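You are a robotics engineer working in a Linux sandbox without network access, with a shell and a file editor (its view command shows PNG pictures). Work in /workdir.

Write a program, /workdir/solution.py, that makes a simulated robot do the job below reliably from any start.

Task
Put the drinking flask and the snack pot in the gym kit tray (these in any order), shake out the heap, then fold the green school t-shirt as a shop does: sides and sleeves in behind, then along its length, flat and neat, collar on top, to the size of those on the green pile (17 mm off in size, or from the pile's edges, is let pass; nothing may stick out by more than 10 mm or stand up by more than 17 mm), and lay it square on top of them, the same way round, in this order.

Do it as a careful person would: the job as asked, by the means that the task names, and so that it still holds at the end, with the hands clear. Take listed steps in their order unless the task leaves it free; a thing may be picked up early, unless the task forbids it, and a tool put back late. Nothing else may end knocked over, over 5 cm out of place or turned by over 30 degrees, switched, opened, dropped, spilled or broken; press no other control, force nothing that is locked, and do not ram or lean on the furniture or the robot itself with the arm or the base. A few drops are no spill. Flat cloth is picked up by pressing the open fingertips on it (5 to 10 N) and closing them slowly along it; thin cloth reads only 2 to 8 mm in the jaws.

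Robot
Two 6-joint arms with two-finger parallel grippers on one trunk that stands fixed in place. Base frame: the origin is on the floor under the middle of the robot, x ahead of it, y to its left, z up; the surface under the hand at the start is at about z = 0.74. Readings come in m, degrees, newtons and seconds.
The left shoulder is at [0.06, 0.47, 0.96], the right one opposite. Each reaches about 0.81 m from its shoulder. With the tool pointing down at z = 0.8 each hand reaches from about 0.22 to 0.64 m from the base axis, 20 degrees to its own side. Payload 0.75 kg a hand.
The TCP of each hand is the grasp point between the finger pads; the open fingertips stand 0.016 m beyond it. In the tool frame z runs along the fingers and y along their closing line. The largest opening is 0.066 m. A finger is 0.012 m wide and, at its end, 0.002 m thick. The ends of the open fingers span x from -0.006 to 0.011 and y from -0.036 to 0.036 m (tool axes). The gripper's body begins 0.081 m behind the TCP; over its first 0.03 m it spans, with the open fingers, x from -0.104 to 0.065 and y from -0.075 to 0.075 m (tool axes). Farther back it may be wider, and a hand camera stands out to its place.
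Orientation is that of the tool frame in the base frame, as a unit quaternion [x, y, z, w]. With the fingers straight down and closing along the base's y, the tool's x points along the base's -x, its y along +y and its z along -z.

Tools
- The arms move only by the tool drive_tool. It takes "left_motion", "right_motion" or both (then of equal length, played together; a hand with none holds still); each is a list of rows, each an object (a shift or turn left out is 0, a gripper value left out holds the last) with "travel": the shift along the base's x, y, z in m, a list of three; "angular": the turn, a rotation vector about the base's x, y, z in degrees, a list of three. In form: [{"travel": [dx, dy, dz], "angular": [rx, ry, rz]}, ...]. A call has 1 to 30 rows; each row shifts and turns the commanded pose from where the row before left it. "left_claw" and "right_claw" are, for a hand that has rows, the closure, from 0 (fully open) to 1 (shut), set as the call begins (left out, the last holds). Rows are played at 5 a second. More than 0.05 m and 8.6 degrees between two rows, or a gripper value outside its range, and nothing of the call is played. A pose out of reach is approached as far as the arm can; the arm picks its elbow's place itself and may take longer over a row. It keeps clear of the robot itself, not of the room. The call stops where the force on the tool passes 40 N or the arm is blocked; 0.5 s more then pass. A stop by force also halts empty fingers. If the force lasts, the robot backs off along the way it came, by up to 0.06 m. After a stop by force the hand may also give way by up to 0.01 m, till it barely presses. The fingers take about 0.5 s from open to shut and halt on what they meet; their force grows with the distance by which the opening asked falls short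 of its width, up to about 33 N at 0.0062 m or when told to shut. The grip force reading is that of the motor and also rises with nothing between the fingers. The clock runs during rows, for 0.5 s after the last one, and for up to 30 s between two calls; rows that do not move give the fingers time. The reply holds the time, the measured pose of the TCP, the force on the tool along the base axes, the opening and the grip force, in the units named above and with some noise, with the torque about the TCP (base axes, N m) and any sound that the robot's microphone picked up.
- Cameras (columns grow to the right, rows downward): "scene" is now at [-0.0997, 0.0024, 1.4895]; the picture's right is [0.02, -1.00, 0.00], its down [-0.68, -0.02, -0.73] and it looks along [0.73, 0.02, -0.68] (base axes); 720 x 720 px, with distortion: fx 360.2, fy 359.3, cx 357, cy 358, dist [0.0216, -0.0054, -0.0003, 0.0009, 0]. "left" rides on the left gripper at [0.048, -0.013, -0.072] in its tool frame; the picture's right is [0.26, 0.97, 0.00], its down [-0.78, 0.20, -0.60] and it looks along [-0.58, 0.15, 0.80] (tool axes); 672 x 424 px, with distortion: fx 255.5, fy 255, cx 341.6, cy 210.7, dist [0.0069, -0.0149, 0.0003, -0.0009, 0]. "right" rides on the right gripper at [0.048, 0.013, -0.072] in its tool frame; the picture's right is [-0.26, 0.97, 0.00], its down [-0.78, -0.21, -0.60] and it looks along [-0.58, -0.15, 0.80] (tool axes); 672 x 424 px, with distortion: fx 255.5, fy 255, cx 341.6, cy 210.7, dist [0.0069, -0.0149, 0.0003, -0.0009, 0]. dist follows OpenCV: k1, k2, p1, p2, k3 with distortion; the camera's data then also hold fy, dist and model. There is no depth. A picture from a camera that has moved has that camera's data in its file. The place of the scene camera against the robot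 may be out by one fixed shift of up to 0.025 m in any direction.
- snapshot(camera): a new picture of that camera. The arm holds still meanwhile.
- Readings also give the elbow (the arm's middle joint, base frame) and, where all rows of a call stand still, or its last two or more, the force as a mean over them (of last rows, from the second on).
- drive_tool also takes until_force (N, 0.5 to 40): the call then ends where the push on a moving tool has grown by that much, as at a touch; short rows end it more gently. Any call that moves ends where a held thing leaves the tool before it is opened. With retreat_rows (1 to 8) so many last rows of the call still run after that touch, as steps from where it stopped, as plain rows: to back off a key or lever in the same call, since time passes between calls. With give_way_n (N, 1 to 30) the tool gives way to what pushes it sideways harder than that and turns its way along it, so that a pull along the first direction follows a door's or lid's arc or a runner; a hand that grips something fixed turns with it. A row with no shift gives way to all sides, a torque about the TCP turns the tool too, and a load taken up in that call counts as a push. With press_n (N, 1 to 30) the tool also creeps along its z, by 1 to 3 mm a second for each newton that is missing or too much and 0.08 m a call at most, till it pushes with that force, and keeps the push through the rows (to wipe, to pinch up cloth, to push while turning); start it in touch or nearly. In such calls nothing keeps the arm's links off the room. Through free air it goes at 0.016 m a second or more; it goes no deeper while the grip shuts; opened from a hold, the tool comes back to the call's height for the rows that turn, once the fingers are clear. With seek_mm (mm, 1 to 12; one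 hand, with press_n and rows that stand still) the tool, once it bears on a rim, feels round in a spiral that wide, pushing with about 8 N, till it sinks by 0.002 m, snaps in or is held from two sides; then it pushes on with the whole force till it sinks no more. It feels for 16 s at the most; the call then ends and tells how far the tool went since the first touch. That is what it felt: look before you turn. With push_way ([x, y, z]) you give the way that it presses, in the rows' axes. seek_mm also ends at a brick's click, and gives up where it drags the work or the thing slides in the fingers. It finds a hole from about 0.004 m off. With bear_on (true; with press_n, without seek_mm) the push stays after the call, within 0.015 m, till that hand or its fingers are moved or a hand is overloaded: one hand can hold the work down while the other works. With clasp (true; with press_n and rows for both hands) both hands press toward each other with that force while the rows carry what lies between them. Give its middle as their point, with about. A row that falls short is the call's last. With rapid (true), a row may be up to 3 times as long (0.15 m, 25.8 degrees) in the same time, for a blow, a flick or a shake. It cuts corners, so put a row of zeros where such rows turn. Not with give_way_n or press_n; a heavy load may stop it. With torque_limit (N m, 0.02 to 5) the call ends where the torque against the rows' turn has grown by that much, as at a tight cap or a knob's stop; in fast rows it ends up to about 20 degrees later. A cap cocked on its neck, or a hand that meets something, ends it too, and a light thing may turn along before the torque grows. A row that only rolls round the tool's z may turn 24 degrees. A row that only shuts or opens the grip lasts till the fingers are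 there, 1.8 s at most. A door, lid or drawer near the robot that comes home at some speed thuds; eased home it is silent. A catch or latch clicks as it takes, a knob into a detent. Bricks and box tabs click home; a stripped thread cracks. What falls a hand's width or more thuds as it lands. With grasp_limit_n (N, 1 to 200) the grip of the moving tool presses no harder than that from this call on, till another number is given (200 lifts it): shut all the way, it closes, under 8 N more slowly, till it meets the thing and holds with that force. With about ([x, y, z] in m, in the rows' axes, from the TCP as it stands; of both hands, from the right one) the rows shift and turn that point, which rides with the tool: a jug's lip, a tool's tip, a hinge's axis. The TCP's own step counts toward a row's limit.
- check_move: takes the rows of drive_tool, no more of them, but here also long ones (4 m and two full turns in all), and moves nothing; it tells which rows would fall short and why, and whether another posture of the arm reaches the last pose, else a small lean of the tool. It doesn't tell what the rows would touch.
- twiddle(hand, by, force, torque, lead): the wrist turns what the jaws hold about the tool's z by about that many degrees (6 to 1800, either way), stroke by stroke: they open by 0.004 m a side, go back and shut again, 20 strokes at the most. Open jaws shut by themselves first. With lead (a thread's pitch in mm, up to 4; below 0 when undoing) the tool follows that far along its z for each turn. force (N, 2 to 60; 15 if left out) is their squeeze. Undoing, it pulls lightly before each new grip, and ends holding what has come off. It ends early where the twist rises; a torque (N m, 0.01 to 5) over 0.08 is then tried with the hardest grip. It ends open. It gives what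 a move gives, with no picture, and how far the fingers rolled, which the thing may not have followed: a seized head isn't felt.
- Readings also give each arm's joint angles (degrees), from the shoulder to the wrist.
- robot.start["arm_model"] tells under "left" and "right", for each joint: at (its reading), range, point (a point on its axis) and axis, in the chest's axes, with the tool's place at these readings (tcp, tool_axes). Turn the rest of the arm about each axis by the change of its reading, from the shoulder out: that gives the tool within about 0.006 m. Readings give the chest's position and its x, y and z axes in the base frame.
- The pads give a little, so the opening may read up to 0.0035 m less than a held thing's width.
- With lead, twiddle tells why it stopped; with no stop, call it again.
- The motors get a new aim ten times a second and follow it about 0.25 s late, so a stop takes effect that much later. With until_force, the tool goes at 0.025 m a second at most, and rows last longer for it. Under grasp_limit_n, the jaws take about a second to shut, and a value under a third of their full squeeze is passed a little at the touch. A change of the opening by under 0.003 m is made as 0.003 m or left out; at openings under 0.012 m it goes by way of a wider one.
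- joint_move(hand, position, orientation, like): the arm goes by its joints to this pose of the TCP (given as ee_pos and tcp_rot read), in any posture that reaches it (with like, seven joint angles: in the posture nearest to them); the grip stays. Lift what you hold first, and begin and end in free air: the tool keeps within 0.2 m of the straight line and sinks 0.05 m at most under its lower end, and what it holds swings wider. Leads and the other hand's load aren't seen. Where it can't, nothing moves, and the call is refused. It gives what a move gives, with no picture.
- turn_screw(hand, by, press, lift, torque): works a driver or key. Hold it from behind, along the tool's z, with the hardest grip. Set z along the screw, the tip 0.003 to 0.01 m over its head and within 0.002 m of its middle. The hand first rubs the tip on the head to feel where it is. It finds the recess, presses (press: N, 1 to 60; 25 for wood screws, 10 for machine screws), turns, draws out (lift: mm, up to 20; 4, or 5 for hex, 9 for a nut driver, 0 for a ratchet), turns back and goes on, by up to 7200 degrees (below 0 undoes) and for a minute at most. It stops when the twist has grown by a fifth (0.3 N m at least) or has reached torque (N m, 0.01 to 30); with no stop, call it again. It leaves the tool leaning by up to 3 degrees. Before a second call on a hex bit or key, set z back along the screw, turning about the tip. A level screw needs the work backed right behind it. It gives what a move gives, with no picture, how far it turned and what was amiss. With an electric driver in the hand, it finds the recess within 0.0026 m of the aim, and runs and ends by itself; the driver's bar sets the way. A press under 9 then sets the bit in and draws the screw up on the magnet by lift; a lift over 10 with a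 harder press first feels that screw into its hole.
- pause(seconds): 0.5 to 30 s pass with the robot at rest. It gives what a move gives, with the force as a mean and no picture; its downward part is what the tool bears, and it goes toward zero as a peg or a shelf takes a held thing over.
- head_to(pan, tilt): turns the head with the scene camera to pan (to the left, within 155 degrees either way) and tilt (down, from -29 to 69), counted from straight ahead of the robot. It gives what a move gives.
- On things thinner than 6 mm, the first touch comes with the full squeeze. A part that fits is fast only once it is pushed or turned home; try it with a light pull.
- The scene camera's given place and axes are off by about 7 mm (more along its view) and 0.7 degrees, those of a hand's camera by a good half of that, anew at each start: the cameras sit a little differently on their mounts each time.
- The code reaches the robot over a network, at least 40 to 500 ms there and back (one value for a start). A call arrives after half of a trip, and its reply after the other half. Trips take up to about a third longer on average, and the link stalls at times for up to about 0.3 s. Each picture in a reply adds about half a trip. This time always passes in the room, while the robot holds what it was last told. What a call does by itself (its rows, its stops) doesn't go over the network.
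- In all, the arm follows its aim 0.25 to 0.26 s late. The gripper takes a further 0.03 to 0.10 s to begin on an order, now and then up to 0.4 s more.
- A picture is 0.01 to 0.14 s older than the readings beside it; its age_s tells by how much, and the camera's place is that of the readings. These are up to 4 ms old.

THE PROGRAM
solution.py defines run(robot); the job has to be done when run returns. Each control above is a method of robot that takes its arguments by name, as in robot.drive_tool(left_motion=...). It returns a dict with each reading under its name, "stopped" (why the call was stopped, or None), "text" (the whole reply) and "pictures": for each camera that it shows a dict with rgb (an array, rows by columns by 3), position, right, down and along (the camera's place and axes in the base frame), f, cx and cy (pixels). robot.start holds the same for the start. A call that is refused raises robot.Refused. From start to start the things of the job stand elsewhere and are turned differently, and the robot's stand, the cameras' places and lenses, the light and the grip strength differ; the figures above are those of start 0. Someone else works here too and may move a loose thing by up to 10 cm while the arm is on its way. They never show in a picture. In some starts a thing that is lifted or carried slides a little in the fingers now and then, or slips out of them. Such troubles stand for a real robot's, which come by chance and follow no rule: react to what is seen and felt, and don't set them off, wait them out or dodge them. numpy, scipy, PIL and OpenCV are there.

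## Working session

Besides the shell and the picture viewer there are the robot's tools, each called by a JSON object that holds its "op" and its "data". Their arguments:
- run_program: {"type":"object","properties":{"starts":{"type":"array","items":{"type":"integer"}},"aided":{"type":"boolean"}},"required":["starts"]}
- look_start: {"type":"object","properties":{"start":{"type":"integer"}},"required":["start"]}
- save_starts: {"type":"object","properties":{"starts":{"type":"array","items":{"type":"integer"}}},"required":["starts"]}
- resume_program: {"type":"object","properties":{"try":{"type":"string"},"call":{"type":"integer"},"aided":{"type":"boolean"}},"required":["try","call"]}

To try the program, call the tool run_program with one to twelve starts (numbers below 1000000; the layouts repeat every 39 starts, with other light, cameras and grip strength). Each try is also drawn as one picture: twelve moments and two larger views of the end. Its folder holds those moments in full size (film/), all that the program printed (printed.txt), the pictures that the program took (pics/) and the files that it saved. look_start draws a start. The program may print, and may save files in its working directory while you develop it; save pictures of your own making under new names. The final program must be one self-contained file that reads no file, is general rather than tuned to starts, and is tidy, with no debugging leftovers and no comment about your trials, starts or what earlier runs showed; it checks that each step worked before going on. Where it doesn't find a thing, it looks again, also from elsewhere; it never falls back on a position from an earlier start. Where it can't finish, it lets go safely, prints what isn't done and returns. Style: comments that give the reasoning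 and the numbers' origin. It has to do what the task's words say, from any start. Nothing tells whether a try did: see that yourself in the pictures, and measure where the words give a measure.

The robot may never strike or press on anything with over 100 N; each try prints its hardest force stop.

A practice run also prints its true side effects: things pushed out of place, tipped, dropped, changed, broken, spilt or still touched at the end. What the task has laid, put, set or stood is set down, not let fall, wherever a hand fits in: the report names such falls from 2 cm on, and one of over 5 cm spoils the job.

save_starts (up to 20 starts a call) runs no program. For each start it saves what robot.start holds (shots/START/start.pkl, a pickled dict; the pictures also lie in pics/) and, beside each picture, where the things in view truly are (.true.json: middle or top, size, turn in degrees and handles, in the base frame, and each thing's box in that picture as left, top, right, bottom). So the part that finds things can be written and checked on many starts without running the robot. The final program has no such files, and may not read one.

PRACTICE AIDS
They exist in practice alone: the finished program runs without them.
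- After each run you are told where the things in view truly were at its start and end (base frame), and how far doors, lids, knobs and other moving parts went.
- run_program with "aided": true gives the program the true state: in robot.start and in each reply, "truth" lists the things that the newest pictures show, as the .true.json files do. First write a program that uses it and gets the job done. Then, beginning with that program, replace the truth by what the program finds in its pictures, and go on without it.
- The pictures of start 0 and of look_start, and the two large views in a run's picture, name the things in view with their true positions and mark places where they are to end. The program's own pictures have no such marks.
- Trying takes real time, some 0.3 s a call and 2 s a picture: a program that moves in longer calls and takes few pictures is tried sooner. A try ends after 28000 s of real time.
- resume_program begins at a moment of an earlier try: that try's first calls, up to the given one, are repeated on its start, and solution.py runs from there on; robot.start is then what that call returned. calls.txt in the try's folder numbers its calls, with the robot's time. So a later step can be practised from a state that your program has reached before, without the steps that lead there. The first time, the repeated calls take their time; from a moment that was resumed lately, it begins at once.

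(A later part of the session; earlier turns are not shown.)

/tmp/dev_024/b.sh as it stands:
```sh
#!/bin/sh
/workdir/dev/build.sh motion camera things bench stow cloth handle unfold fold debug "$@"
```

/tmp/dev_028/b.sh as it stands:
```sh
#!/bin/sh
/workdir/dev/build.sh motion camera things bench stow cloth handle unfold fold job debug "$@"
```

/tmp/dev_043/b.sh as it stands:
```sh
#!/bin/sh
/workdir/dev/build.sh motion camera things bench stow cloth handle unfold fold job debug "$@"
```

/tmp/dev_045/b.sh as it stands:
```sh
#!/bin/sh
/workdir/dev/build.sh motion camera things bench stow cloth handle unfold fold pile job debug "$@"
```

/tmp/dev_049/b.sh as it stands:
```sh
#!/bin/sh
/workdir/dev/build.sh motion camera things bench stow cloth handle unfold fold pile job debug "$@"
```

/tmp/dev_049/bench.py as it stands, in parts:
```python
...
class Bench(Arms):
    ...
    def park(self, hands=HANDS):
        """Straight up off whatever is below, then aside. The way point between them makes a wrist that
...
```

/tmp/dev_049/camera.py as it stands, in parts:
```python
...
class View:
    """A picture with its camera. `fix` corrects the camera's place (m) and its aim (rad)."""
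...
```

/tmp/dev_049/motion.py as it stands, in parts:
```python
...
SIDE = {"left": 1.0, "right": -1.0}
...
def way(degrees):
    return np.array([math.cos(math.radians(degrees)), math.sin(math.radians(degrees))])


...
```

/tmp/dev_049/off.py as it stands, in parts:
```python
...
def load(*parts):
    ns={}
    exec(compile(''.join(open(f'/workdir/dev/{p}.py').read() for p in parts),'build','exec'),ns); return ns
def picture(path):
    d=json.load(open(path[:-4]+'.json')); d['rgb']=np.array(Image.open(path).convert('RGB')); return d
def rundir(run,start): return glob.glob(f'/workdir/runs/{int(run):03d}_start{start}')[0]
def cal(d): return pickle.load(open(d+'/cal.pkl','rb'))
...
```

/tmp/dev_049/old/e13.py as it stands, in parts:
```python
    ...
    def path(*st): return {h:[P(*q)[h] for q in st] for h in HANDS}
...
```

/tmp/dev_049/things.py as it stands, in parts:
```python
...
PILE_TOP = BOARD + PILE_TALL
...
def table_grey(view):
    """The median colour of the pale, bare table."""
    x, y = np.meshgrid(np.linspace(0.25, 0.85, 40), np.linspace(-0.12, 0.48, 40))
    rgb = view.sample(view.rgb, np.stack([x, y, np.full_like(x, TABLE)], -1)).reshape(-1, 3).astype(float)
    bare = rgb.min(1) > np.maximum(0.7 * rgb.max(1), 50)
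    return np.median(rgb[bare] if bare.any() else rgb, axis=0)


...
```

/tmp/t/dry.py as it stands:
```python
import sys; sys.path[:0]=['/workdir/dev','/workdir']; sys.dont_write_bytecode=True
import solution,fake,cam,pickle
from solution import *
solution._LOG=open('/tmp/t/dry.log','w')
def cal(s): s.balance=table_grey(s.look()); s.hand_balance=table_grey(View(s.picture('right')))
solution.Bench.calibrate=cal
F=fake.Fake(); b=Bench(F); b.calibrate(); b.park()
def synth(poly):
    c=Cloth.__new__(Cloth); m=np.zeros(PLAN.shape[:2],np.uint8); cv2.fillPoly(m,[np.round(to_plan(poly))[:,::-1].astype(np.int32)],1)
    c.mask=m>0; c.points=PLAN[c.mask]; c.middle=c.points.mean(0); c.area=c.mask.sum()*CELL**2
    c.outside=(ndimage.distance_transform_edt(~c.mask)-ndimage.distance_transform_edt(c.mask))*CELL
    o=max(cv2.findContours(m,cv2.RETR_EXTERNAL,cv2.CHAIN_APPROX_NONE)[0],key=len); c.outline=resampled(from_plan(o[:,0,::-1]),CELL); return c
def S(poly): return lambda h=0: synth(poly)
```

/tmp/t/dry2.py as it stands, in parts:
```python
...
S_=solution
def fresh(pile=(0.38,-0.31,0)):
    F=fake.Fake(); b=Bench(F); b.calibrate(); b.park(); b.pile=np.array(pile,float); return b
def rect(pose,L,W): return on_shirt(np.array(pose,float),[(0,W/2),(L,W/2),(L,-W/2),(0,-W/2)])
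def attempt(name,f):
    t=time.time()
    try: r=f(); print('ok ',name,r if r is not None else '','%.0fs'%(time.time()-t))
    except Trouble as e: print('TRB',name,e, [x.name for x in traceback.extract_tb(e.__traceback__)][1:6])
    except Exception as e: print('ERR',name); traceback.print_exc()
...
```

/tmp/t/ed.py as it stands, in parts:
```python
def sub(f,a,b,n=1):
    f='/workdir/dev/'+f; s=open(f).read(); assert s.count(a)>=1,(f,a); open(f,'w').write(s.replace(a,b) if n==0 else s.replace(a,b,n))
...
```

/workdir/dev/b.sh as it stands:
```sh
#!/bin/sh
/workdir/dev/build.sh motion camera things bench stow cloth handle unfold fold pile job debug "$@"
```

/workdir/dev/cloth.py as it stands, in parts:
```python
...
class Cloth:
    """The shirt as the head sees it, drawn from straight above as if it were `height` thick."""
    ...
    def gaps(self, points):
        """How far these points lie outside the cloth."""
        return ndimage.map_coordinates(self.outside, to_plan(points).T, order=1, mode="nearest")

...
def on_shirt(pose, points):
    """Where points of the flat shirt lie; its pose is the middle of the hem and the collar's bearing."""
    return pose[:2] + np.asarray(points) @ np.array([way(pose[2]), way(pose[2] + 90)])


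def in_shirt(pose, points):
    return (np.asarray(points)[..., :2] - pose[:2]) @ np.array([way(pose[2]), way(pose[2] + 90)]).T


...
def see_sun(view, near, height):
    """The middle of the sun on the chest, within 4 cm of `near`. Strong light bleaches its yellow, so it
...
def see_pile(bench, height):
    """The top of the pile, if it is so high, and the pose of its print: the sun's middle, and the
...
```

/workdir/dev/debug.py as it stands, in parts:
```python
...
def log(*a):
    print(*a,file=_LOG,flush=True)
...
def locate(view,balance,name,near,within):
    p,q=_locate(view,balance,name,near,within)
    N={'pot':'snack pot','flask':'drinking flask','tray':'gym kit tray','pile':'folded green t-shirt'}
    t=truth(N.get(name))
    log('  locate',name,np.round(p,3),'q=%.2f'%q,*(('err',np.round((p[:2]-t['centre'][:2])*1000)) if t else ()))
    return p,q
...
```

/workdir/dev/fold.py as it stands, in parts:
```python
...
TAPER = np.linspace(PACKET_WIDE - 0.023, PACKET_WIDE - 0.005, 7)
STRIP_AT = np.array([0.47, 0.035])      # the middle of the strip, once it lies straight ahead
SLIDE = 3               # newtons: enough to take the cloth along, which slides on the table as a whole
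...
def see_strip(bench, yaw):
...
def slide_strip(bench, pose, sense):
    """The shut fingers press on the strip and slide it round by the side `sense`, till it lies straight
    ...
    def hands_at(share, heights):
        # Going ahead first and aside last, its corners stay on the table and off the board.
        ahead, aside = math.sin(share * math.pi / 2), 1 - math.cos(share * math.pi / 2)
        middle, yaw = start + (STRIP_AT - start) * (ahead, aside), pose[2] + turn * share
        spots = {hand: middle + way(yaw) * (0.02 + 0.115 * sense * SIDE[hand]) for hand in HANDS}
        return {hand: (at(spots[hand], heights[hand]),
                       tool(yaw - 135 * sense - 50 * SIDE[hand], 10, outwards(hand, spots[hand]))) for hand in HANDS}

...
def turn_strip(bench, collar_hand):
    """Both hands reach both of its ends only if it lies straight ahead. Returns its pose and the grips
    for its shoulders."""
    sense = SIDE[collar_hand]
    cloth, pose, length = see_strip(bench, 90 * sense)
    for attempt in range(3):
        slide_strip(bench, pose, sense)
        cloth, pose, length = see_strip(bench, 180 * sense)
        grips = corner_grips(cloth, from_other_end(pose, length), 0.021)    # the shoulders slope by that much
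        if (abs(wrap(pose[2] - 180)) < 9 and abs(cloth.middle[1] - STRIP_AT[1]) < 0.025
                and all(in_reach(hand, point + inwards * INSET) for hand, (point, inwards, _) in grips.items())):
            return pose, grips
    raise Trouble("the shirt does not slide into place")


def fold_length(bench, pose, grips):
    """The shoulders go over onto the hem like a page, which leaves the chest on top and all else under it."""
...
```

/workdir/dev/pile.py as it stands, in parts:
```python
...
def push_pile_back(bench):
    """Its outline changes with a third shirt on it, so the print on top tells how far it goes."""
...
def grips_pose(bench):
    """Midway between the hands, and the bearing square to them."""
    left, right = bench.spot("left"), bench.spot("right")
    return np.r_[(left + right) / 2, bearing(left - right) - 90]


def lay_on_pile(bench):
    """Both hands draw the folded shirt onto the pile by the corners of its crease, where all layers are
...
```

```bash
cd /tmp/t; cat > dry7.py <<'EOF'
exec(open('/tmp/t/dry2.py').read().split("def endgame")[0])
def synth2(poly):
    c=synth(poly); c.view=None; c.print=np.zeros((1400,2)); return c
def strip(sense,start,after):
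    b=fresh()
    seq=[rect(start,0.425,0.182),rect(after,0.42,0.182)]
    def see(bench,h=0):
        return synth2(seq.pop(0) if seq else rect((after[0]-0.05,after[1],after[2]),0.33,0.182))
    S_.see_shirt=see; c0=b.reply['clock']
    fold_length(b,*turn_strip(b,'left' if sense>0 else 'right')); b.park()
    return 't=%.0f'%(b.reply['clock']-c0)
def endgame(pile,packet=(0.44,0.035,0),dyaw=0):
    b=fresh(pile); state={'p':np.array(pile,float)}
    S_.see_shirt=lambda bench,h=0: synth2(rect(packet,0.229,0.195))
    pp=S_._pp if hasattr(S_,'_pp') else S_.push_pile; S_._pp=pp
    def push(bench,aside): pp(bench,aside); state['p']=state['p']+np.r_[way(state['p'][2]+90)*aside,0]+(-0.005,0,dyaw)
    S_.push_pile=push
    b.find=lambda *a,**k: state['p'].copy()
    S_.see_pile=lambda bench,h:(None,np.r_[on_shirt(state['p'],(-0.011,0)),state['p'][2]])
    S_.see_sun=lambda v,near,h: near if h<0.04 else on_shirt(grips_pose(b),(0.076,0.005))
    c0=b.reply['clock']
    lay_on_pile(b); d=b.pile_drawn; push_pile_back(b)
    return 'drawn %.3f left %.3f  t=%.0f'%(d,b.pile_drawn,b.reply['clock']-c0)
if __name__=='__main__':
    for sense,start in ((1,(0.35,-0.125,85)),(-1,(0.412,0.289,-97.5))):
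        for after in ((0.675,0.035,180),(0.655,0.02,186),(0.69,0.055,174),(0.69,0.03,187),(0.66,0.0,173)):
            attempt((sense,after),lambda:strip(sense,start,after))
    for x,y,yaw,dy in [(0.38,-0.31,0,0),(0.392,-0.332,6,8),(0.392,-0.332,-5,-8),(0.367,-0.295,6,8),(0.367,-0.332,-5,-8),(0.367,-0.295,-5,0),(0.40,-0.40,0,0),(0.45,-0.3,0,0),(0.34,-0.25,10,0)]:
        attempt((x,y,yaw,dy),lambda:endgame((x,y,yaw),dyaw=dy))
    for pk in [(0.42,0.06,-9),(0.42,0.01,9),(0.47,0.06,9),(0.47,0.01,-9)]:
        attempt(pk,lambda:endgame((0.38,-0.31,0),pk))
EOF
python3 dry7.py
```

```text
ok  (1, (0.675, 0.035, 180)) t=36 0s
TRB (1, (0.655, 0.02, 186)) the sides are not folded in neatly ['<lambda>', 'strip', 'turn_strip', 'see_strip']
TRB (1, (0.69, 0.055, 174)) the right hand cannot reach [0.578 0.067 0.75 ] ['<lambda>', 'strip', 'turn_strip', 'slide_strip', '_lmove']
TRB (1, (0.69, 0.03, 187)) the sides are not folded in neatly ['<lambda>', 'strip', 'turn_strip', 'see_strip']
ok  (1, (0.66, 0.0, 173)) t=36 0s
ok  (-1, (0.675, 0.035, 180)) t=36 0s
TRB (-1, (0.655, 0.02, 186)) the sides are not folded in neatly ['<lambda>', 'strip', 'turn_strip', 'see_strip']
TRB (-1, (0.69, 0.055, 174)) the sides are not folded in neatly ['<lambda>', 'strip', 'turn_strip', 'see_strip']
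TRB (-1, (0.69, 0.03, 187)) the sides are not folded in neatly ['<lambda>', 'strip', 'turn_strip', 'see_strip']
ok  (-1, (0.66, 0.0, 173)) t=36 0s
ok  (0.38, -0.31, 0, 0) drawn 0.097 left 0.000  t=61 0s
ok  (0.392, -0.332, 6, 8) drawn 0.118 left 0.002  t=61 0s
ok  (0.392, -0.332, -5, -8) drawn 0.119 left 0.005  t=61 0s
ok  (0.367, -0.295, 6, 8) drawn 0.082 left 0.001  t=60 0s
ok  (0.367, -0.332, -5, -8) drawn 0.119 left 0.005  t=61 0s
ok  (0.367, -0.295, -5, 0) drawn 0.082 left 0.000  t=60 0s
ok  (0.4, -0.4, 0, 0) drawn 0.187 left 0.000  t=63 0s
TRB (0.45, -0.3, 0, 0) no smooth way for the wrist ['<lambda>', 'endgame', 'lay_on_pile', 'follow', 'carry']
ok  (0.34, -0.25, 10, 0) drawn 0.036 left 0.001  t=59 0s
ok  (0.42, 0.06, -9) drawn 0.097 left 0.000  t=61 0s
ok  (0.42, 0.01, 9) drawn 0.097 left 0.000  t=60 0s
ok  (0.47, 0.06, 9) drawn 0.097 left 0.000  t=61 0s
ok  (0.47, 0.01, -9) drawn 0.097 left 0.000  t=61 0s
```

```bash
cd /workdir; cat > /tmp/t/sun.py <<'EOF'
import sys,re,glob,os; sys.path.insert(0,'/workdir/dev')
from off import *
ns=load('motion','camera','things','bench','stow','cloth'); Q=[]
ns['log']=lambda *a:Q.append(a[1])
globals().update({k:ns[k] for k in ns if not k.startswith('__')})
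class B: 
    def look(s): return s.v
out=[]
for s in list(range(78))+[83]:
    st=pickle.load(open(f'/workdir/shots/{s}/start.pkl','rb'))
    b=B(); b.v=View(st['pictures']['scene']); b.balance=table_grey(b.v)
    b.pile,q=locate(b.v,b.balance,'pile',(0.38,-0.31),0.15)
    T=json.load(open(glob.glob(f'/workdir/shots/{s}/pics/*scene.true.json')[0])); T=T if isinstance(T,list) else T['things']
    t=[q for q in T if q['name']=='folded green t-shirt' and q['centre'][2]>0.77][0]
    try:
        top,p=see_pile(b,PILE_TOP); out.append((s,Q[-1],len(top.print),*np.round(in_shirt(b.pile,p)*1000,1),round(p[2]-t['yaw']-90,1)))
    except Trouble as e: print(s,e)
o=np.array(out,float); print(np.round([o.min(0),np.median(o,0),o.max(0),o.std(0)],2)); print(o[np.isin(o[:,0],(44,64,22))])
d=rundir(49,46); c=cal(d)
for f,near,h in (('152',(0.58,0),0.025),('152',(0.35,-0.21),0.048),('163',(0.4,-0.21),0.073),('165',(0.36,-0.21),0.073),('170',(0.36,-0.21),0.073)):
    v=View(picture(f'{d}/pics/{f}_scene.png'),c[0]); print(f,see_sun(v,np.array(near),h),Q[-1])
b=B(); b.balance=c[2]; b.pile=np.array([0.365,-0.208,3.8])
for f,h in (('152',0.048),('170',0.073)):
    b.v=View(picture(f'{d}/pics/{f}_scene.png'),c[0]); print(see_pile(b,h)[1])
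# edges in first_side
for s in (17,42,40,58,6,10,2,37):
    d=rundir(46,s); c=cal(d); L=open(d+'/log.txt').read(); pile=pickle.load(open(d+'/pile.pkl','rb'))
    for f,down,pose,ast in re.findall(r'pic (\d+_scene.png)[^\n]*\nFLAT (\w+) (\[.*?\]) astray ([\d.]+)',L):
        pose=np.array(eval(pose)); cl=Cloth(View(picture(f'{d}/pics/{f}'),c[0]),c[2],pile,0.005); side=-np.sign(pose[2]); r=[]
        for end,aside,sense in zip((0,0.39),(0.135,0.135) if down=='True' else (0.077,0.1),(1,-1)):
            steps=np.arange(-0.04,0.045,0.001); line=on_shirt(pose,(end,aside*side))+steps[:,None]*way(pose[2])*sense
            r.append(round(float(steps[np.argmax(cl.gaps(line)<0)]),3))
        print(s,f[:3],down,ast,r)
EOF
python3 /tmp/t/sun.py
```

```text
Traceback (most recent call last):
  File "/tmp/t/sun.py", line 14, in <module>
    t=[q for q in T if q['name']=='folded green t-shirt' and q['centre'][2]>0.77][0]
      ~~~~~~~~~~~~~~~~~~~~~~~~~~~~~~~~~~~~~~~~~~~~~~~~~~~~~~~~~~~~~~~~~~~~~~~~~~~^^^
IndexError: list index out of range
```

```bash
cd /workdir; python3 - <<'EOF'
exec(open('/tmp/t/ed.py').read())
sub('fold.py','np.array([0.47, 0.035])','np.array([0.462, 0.03])')
sub('fold.py','(0.02 + 0.115 * sense * SIDE[hand])','(0.028 + 0.112 * sense * SIDE[hand])')
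sub('fold.py','''    sense = SIDE[collar_hand]
    cloth, pose, length = see_strip(bench, 90 * sense)
    for attempt in range(3):
        slide_strip(bench, pose, sense)
        cloth, pose, length = see_strip(bench, 180 * sense)
''','''    cloth, pose, length = see_strip(bench, 90 * SIDE[collar_hand])
    for near_hand in (collar_hand, "right", "right"):       # for a second go, its far end is nearer to the left one
        slide_strip(bench, pose, SIDE[near_hand])
        cloth, pose, length = see_strip(bench, 180)
''')
sub('fold.py','abs(cloth.middle[1] - STRIP_AT[1]) < 0.025','abs(pose[1] - STRIP_AT[1]) < 0.03')
EOF
dev/b.sh m1; sed -i "s/t=\[q for q in T if q\['name'\]=='folded green t-shirt' and q\['centre'\]\[2\]>0.77\]\[0\]/t=([q for q in T if q['name']=='folded green t-shirt' and q['centre'][2]>0.77]+[dict(yaw=b.pile[2]-90)])[0]/" /tmp/t/sun.py; python3 /tmp/t/sun.py; cd /tmp/t; sed -i 's/seq=\[rect(start,0.425,0.182),rect(after,0.42,0.182)\]/seq=[rect(start,0.425,0.182),rect(after,0.42,0.182)]+[rect((0.67,0.03,180),0.42,0.182)]*(abs(after[1]-0.03)>0.03)/; s/for after in .*/for after in ((0.675,0.035,180),(0.655,0.02,186),(0.69,0.058,174),(0.69,0.058,187),(0.66,0.002,173),(0.69,0.09,190),(0.6,-0.06,165)):/' dry7.py; python3 dry7.py | head -14
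```

```text
44 the shirt is not to be seen
[[ 0.000e+00  9.300e-01  1.264e+03 -1.500e+01 -3.800e+00 -1.500e+00]
 [ 3.850e+01  9.700e-01  1.484e+03 -1.080e+01 -8.000e-01 -3.000e-01]
 [ 8.300e+01  9.800e-01  1.607e+03 -8.800e+00  5.600e+00  1.900e+00]
 [ 2.306e+01  1.000e-02  7.283e+01  1.230e+00  1.840e+00  7.000e-01]]
[[ 2.200e+01  9.600e-01  1.264e+03 -1.080e+01  1.000e-01 -1.400e+00]
 [ 6.400e+01  9.300e-01  1.555e+03 -1.400e+01  2.000e-01 -4.000e-01]]
152 [0.584 0.001] 0.83
152 [ 0.351 -0.205] 0.98
163 [ 0.405 -0.209] 0.94
165 [ 0.35  -0.208] 0.94
170 [ 0.351 -0.206] 0.89
[ 0.35028965 -0.20510849  4.64739504]
[ 0.35080421 -0.20574431 -2.59117592]
17 102 False 0.38 [-0.04, -0.008]
17 173 True 0.05 [-0.004, 0.001]
17 188 False 0.27 [-0.004, -0.008]
17 199 True 0.05 [-0.01, 0.005]
42 098 False 0.36 [0.041, -0.006]
42 113 True 0.21 [0.034, 0.01]
42 125 False 0.45 [0.027, -0.005]
42 141 True 0.23 [0.008, 0.024]
42 155 False 0.37 [0.015, -0.013]
42 173 True 0.26 [-0.001, -0.003]
40 095 False 0.13 [-0.01, -0.013]
40 107 True 0.1 [-0.01, 0.004]
58 082 True 0.06 [-0.001, 0.006]
58 095 False 0.05 [-0.005, -0.016]
58 107 True 0.41 [0.018, 0.007]
58 119 False 0.02 [0.001, -0.007]
58 131 True 0.16 [-0.01, 0.009]
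6 084 True 0.31 [-0.016, 0.008]
6 097 False 0.08 [-0.011, -0.01]
6 109 True 0.13 [-0.015, 0.003]
10 084 False 0.22 [-0.013, -0.009]
10 097 True 0.22 [-0.018, 0.006]
10 110 False 0.26 [-0.016, -0.009]
10 122 True 0.21 [-0.011, 0.006]
10 134 False 0.16 [-0.005, -0.019]
10 146 True 0.24 [-0.001, 0.007]
10 225 True 0.3 [-0.003, 0.008]
10 236 False 0.38 [-0.015, -0.011]
10 247 True 0.2 [-0.015, 0.004]
10 258 False 0.26 [-0.004, -0.011]
10 269 True 0.05 [-0.008, 0.004]
2 093 False 0.0 [-0.005, -0.009]
2 105 True 0.03 [-0.012, 0.007]
37 106 False 0.15 [-0.004, -0.007]
37 120 True 0.19 [-0.013, 0.004]
ok  (1, (0.675, 0.035, 180)) t=36 0s
ok  (1, (0.655, 0.02, 186)) t=36 0s
TRB (1, (0.69, 0.058, 174)) the right hand cannot reach [ 0.663 -0.026  0.764] ['<lambda>', 'strip', 'fold_length', 'wipe_off', 'let_go']
TRB (1, (0.69, 0.058, 187)) the right hand cannot reach [ 0.672 -0.021  0.77 ] ['<lambda>', 'strip', 'fold_length', 'follow', 'carry']
ok  (1, (0.66, 0.002, 173)) t=36 0s
TRB (1, (0.69, 0.09, 190)) the right hand cannot reach [0.658 0.002 0.79 ] ['<lambda>', 'strip', 'fold_length', 'follow', 'carry']
ok  (1, (0.6, -0.06, 165)) t=48 0s
ok  (-1, (0.675, 0.035, 180)) t=35 0s
ok  (-1, (0.655, 0.02, 186)) t=35 0s
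TRB (-1, (0.69, 0.058, 174)) the right hand cannot reach [ 0.663 -0.026  0.764] ['<lambda>', 'strip', 'fold_length', 'wipe_off', 'let_go']
TRB (-1, (0.69, 0.058, 187)) the right hand cannot reach [ 0.672 -0.021  0.77 ] ['<lambda>', 'strip', 'fold_length', 'follow', 'carry']
ok  (-1, (0.66, 0.002, 173)) t=35 0s
TRB (-1, (0.69, 0.09, 190)) the right hand cannot reach [0.658 0.002 0.79 ] ['<lambda>', 'strip', 'fold_length', 'follow', 'carry']
ok  (-1, (0.6, -0.06, 165)) t=47 0s
```

```bash
cd /workdir; ls dev runs | head -100; wc -l dev/*.py solution.py; cat dev/b.sh
```

```text
dev:
b.sh
bench.py
build.sh
cam.py
camera.py
cloth.py
debug.py
e1.py
fake.py
fold.py
handle.py
job.py
lg.sh
lib0.py
m1.py
mont.py
motion.py
off.py
old
pile.py
sheet.py
stow.py
t_cal.py
t_col.py
t_th.py
things.py
unfold.py

runs:
003_start0
004_start0
004_start1
004_start3
005_start0
005_start1
005_start10
005_start11
005_start16
005_start3
005_start4
005_start5
005_start6
005_start7
005_start8
005_start9
006_start0
006_start11
006_start2
006_start4
006_start5
006_start8
007_start12
007_start13
007_start14
007_start15
007_start17
007_start18
007_start19
007_start20
007_start21
007_start22
007_start33
007_start35
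008_start39
008_start40
008_start42
008_start43
008_start51
008_start53
008_start58
008_start74
009_start40
010_start39
011_start0
012_start39
012_start40
012_start42
012_start43
012_start58
012_start74
013_start40
014_start40
015_start40
015_start43
016_start43
017_start43
018_start43
019_start43
020_start43
021_start43
022_start43
023_start43
024_start44
024_start46
027_start44
027_start46
028_start43
028_start46
029_start46
   127 dev/bench.py
    23 dev/cam.py
   107 dev/camera.py
   206 dev/cloth.py
    74 dev/debug.py
     9 dev/e1.py
    24 dev/fake.py
   171 dev/fold.py
   152 dev/handle.py
    76 dev/job.py
   141 dev/lib0.py
     2 dev/m1.py
     9 dev/mont.py
   203 dev/motion.py
    27 dev/off.py
   122 dev/pile.py
    11 dev/sheet.py
   117 dev/stow.py
    25 dev/t_cal.py
    29 dev/t_col.py
    22 dev/t_th.py
   105 dev/things.py
   114 dev/unfold.py
  1576 solution.py
  3472 total
#!/bin/sh
/workdir/dev/build.sh motion camera things bench stow cloth handle unfold fold pile job debug "$@"
```

```bash
cd /workdir; cat dev/fold.py
```

```text
# ----------------------------------------------------------------------------------------------
# Folding
# ----------------------------------------------------------------------------------------------
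# The shirt lies across the table, its collar at either hand.
# The widths wanted, from hem to collar. The hem must not show beside the chest, which spreads by 5 mm.
TAPER = np.linspace(PACKET_WIDE - 0.023, PACKET_WIDE - 0.005, 7)
STRIP_AT = np.array([0.462, 0.03])      # the middle of the strip, once it lies straight ahead
SLIDE = 3               # newtons: enough to take the cloth along, which slides on the table as a whole


def lay_by_side(bench, collar_hand):
    """Held at hem and shoulder, the shirt hangs with what lies beyond the grips folded over. It is laid
    towards the robot, as its lower end sticks out the way the fingers lean and would else land in a pleat."""
    swing = 90 - bearing(bench.spot("left") - bench.spot("right"))      # the fingers turn with the fold
    out = {"right": outwards("right", (0.45, -0.095)), "left": outwards("left", (0.45, 0.26))}
    yaws = {hand: out[hand] + np.clip(wrap(yaw_of(bench.wish[hand]) + swing - out[hand]), -100, 100) for hand in HANDS}
    paths = abreast(hang_taut(bench, -0.095, yaws), LAY_FAR, yaws)
    for hand in HANDS:
        paths[hand][-1][0][1] -= SIDE[hand] * 0.004
    if collar_hand == "right":      # laid askew, the far sleeve comes within its reach
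        for (tip, _), shift in zip(paths["left"][2:], (0.02, 0.045, 0.06)):
            tip[:2] += (shift, -shift / 12)
    spread(bench, paths)


def first_side(bench, hem_hand, collar_hand):
    """Each time it is taken by its far side and laid again, the shirt turns over. Lifted face up by a fold
    line, it lets that side and its sleeve drop behind it, and ends face down with them on top. Returns its
    picture, its pose, its open side and how far the crease is from the middle line at hem and sleeve."""
    side, held = -SIDE[collar_hand], BY_EDGE
    for attempt in range(5):        # each pinch twists front against back a little, so more would not help
        lay_by_side(bench, collar_hand)
        hem, yaw = bench.spot(hem_hand), bearing(bench.spot(collar_hand) - bench.spot(hem_hand))
        wipe_off(bench, dict.fromkeys(HANDS, way(180)), {hand: aloft(hand, ASIDE[hand], 0.15) for hand in HANDS})
        cloth, edge = see_shirt(bench), EDGE[EDGE[:, 1] * side > -0.06]
        pose = cloth.fit(np.r_[hem + turned((-0.015, held[0] * side), yaw), yaw], edge)
        astray = np.mean(np.abs(cloth.gaps(on_shirt(pose, edge))) > 0.012)
        crease = (cloth.sides(pose, np.linspace(0.03, 0.36, 7)) * -side).max(1)
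        face_down = len(cloth.print) < 60       # the print fills 1400 cells, but a sleeve may hide most of it
        log('FLAT', face_down, np.round(pose, 3).tolist(), 'astray', round(astray, 2), 'crease', np.round(crease, 3), 'print', len(cloth.print))  #dbg
        # The second side makes up for this one's error, but the collar has to stay near the middle.
        if face_down and astray < 0.3 and np.all(np.abs(crease - TAPER / 2) < np.linspace(0.024, 0.018, 7)):
            return cloth, pose, side, (crease[0], np.median(crease[4:]))
        if face_down and attempt > 2:
            break
        held, grips = BY_EDGE if face_down else FOLD_LINE, {}
        for hand, end, aside, sense in zip((hem_hand, collar_hand), (0.0, 0.39), held, (1, -1)):
            inwards, steps = way(pose[2]) * sense, np.arange(-0.04, 0.045, 0.001)
            line = on_shirt(pose, (end, aside * side)) + steps[:, None] * inwards
            first = np.argmax(cloth.gaps(line) < 0)
            log('  edge', round(steps[first], 3))  #dbg
            if astray > 0.45 or abs(steps[first]) > 0.03:
                raise Trouble("the shirt does not lie flat")
            grips[hand] = (line[first], inwards, bearing(inwards))
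        take_hold(bench, grips)
    raise Trouble("the first side does not fold")


def second_side(bench, hands, cloth, pose, side, creases):
    """Turns the open side over by the hem's corner and the sleeve's tip. The fingers close across the
    fold, so that the cloth has only to bend at their ends, not to twist."""
    out, grips = way(pose[2] + 90) * side, {}
    for hand, part in zip(hands, ("hem", "sleeve")):
        tip, inner = on_shirt(pose, CORNERS[part, side])
        corner = cloth.corner_near(tip, inner)
        if corner is None:
            raise Trouble(f"the {part} is not where it should be")
        log('SIDE2', np.round(in_shirt(pose, corner), 3))  #dbg
        grips[hand] = (corner, unit(inner - tip), pose[2])
    take_hold(bench, grips)
    paths = {}
    for hand, crease, wide in zip(hands, creases, TAPER[[0, -1]]):
        # Shutting, the inner finger has drawn the whole shirt after it by half the opening.
        start = bench.spot(hand)
        reach = (start - pose[:2]) @ out - (wide - crease) - PINCH / 2
        paths[hand] = [(at(start - out * 2 * reach * share, rise * reach + above), None) for share, rise, above in
                       ((0.15, 0.45, 0.025), (0.5, 0.75, 0.025), (0.85, 0.4, 0.016), (1, 0, 0.012))]
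    carry(bench, paths, speed=0.13, rows=[2, 3, 3, 2])
    bench.look()  #dbg
    wipe_off(bench, dict.fromkeys(HANDS, -out), {hand: (PARK[hand], tool(-30 * SIDE[hand])) for hand in HANDS})


def see_strip(bench, yaw):
    cloth = see_shirt(bench, 0.008)
    pose, length, widths = cloth.oblong(yaw)
    log('STRIP', np.round(pose, 3), round(length, 3), np.round(widths, 3))  #dbg
    if abs(length - SHIRT_LONG) > 0.04 or np.abs(widths - TAPER).max() > 0.03:
        raise Trouble("the sides are not folded in neatly")
    return cloth, pose, length


def slide_strip(bench, pose, sense):
    """The shut fingers press on the strip and slide it round by the side `sense`, till it lies straight
    ahead with the collar towards the robot."""
    start, turn = on_shirt(pose, (SHIRT_LONG / 2, 0)), wrap(180 - pose[2]) * 1.05       # soft arms give some back

    def hands_at(share, heights):
        # Going ahead first and aside last, its corners stay on the table and off the board.
        ahead, aside = math.sin(share * math.pi / 2), 1 - math.cos(share * math.pi / 2)
        middle, yaw = start + (STRIP_AT - start) * (ahead, aside), pose[2] + turn * share
        spots = {hand: middle + way(yaw) * (0.028 + 0.112 * sense * SIDE[hand]) for hand in HANDS}
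        return {hand: (at(spots[hand], heights[hand]),
                       tool(yaw - 135 * sense - 50 * SIDE[hand], 10, outwards(hand, spots[hand]))) for hand in HANDS}

    above, low = (hands_at(0, dict.fromkeys(HANDS, height)) for height in (0.1, 0.04))
    bench.go({hand: [above[hand], low[hand]] for hand in HANDS}, claw=1)
    bench.move({hand: [(at(low[hand][0], 0.012) - bench.lag(hand), None)] for hand in HANDS}, speed=0.06)
    bench.press(HANDS, SLIDE, rows=8)
    steps = [hands_at(share, {hand: bench.aim[hand][0][2] - TABLE for hand in HANDS}) for share in np.arange(1, 7) / 6]
    bench.go({hand: [step[hand] for step in steps] for hand in HANDS}, speed=0.09, press_n=SLIDE, push_way=[0, 0, -1])
    bench.go({hand: [(bench.aim[hand][0] + UP * 0.09, None), (at((0.38, 0.03 + 0.25 * SIDE[hand]), 0.15), tool(-70 * SIDE[hand], 15))]
              for hand in HANDS}, claw=closure(PINCH))


def corner_turn(hand, yaw, lean, swing=135):
    """The tool's turn at a near corner of cloth that stretches away towards `yaw`. It closes along the
    corner's bisector and leans in from the side, which keeps the two grippers' bodies apart. `swing`
    runs down to 40 degrees as the cloth is turned over."""
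    return tool(yaw - swing * SIDE[hand], lean, yaw - max(swing * 2 / 3, 38) * SIDE[hand])


def corner_grips(cloth, frame, ahead):
    """For the near corners, which lie so far ahead in `frame`. The outer finger starts on the table beyond
    the corner, so that it gathers all layers."""
    sides = cloth.sides(frame, [ahead + 0.03])[0, ::-1]
    return {hand: (on_shirt(frame, (ahead, side)), way(frame[2] - 45 * SIDE[hand]), corner_turn(hand, frame[2], 13))
            for hand, side in zip(HANDS, sides)}


def turn_strip(bench, collar_hand):
    """Both hands reach both of its ends only if it lies straight ahead. Returns its pose and the grips
    for its shoulders."""
    cloth, pose, length = see_strip(bench, 90 * SIDE[collar_hand])
    for near_hand in (collar_hand, "right", "right"):       # for a second go, its far end is nearer to the left one
        slide_strip(bench, pose, SIDE[near_hand])
        cloth, pose, length = see_strip(bench, 180)
        grips = corner_grips(cloth, from_other_end(pose, length), 0.021)    # the shoulders slope by that much
        if (abs(wrap(pose[2] - 180)) < 9 and abs(pose[1] - STRIP_AT[1]) < 0.03
                and all(in_reach(hand, point + inwards * INSET) for hand, (point, inwards, _) in grips.items())):
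            return pose, grips
    raise Trouble("the shirt does not slide into place")


def fold_length(bench, pose, grips):
    """The shoulders go over onto the hem like a page, which leaves the chest on top and all else under it."""
    take_hold(bench, grips, 0.05)
    yaw, half = wrap(pose[2] - 180), np.linalg.norm(grips["left"][0] - grips["right"][0]) / 2 - 0.011

    def follow(frame, stations, speed):
        """Stations are (ahead, height, lean, swing)."""
        carry(bench, {hand: [(at(on_shirt(frame, (ahead, half * SIDE[hand])), height), corner_turn(hand, yaw, lean, swing))
                             for ahead, height, lean, swing in stations] for hand in HANDS}, speed=speed)

    # Drawn towards the robot first, the strip lies taut, and its hem well within reach.
    held = np.r_[(bench.spot("left") + bench.spot("right")) / 2, yaw]
    follow(held, [(0, 0.02, 18, 135), (min(0.27 - held[0], 0), 0.06, 25, 130)], 0.1)
    cloth = see_shirt(bench, 0.008)
    drawn = cloth.rear(pose)
    hem = np.r_[on_shirt(pose, (drawn, cloth.sides(pose, drawn + np.array([0.03, 0.06])).mean())), yaw]
    log('HEM', np.round(hem, 3), 'half', round(half, 3))  #dbg
    # The chest is the longer half by 5 cm, of which the neck and the cloth beyond the grips make up 2.
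    # The shoulders come down steeply, as they would drag the lower half along once they lay on it.
    # Their last centimetre does just that, which smooths the chest.
    follow(hem, [(-0.3, 0.125, 35, 115), (-0.17, 0.16, 40, 90), (-0.055, 0.135, 46, 62), (-0.002, 0.07, 46, 45),
                 (0.02, 0.03, 46, 40), (0.03, 0.025, 46, 38)], 0.22)
    wipe_off(bench, {hand: way(yaw + 40 * SIDE[hand]) for hand in HANDS},
             {hand: (PARK[hand], tool(-20 * SIDE[hand])) for hand in HANDS}, rise=0.008)
```

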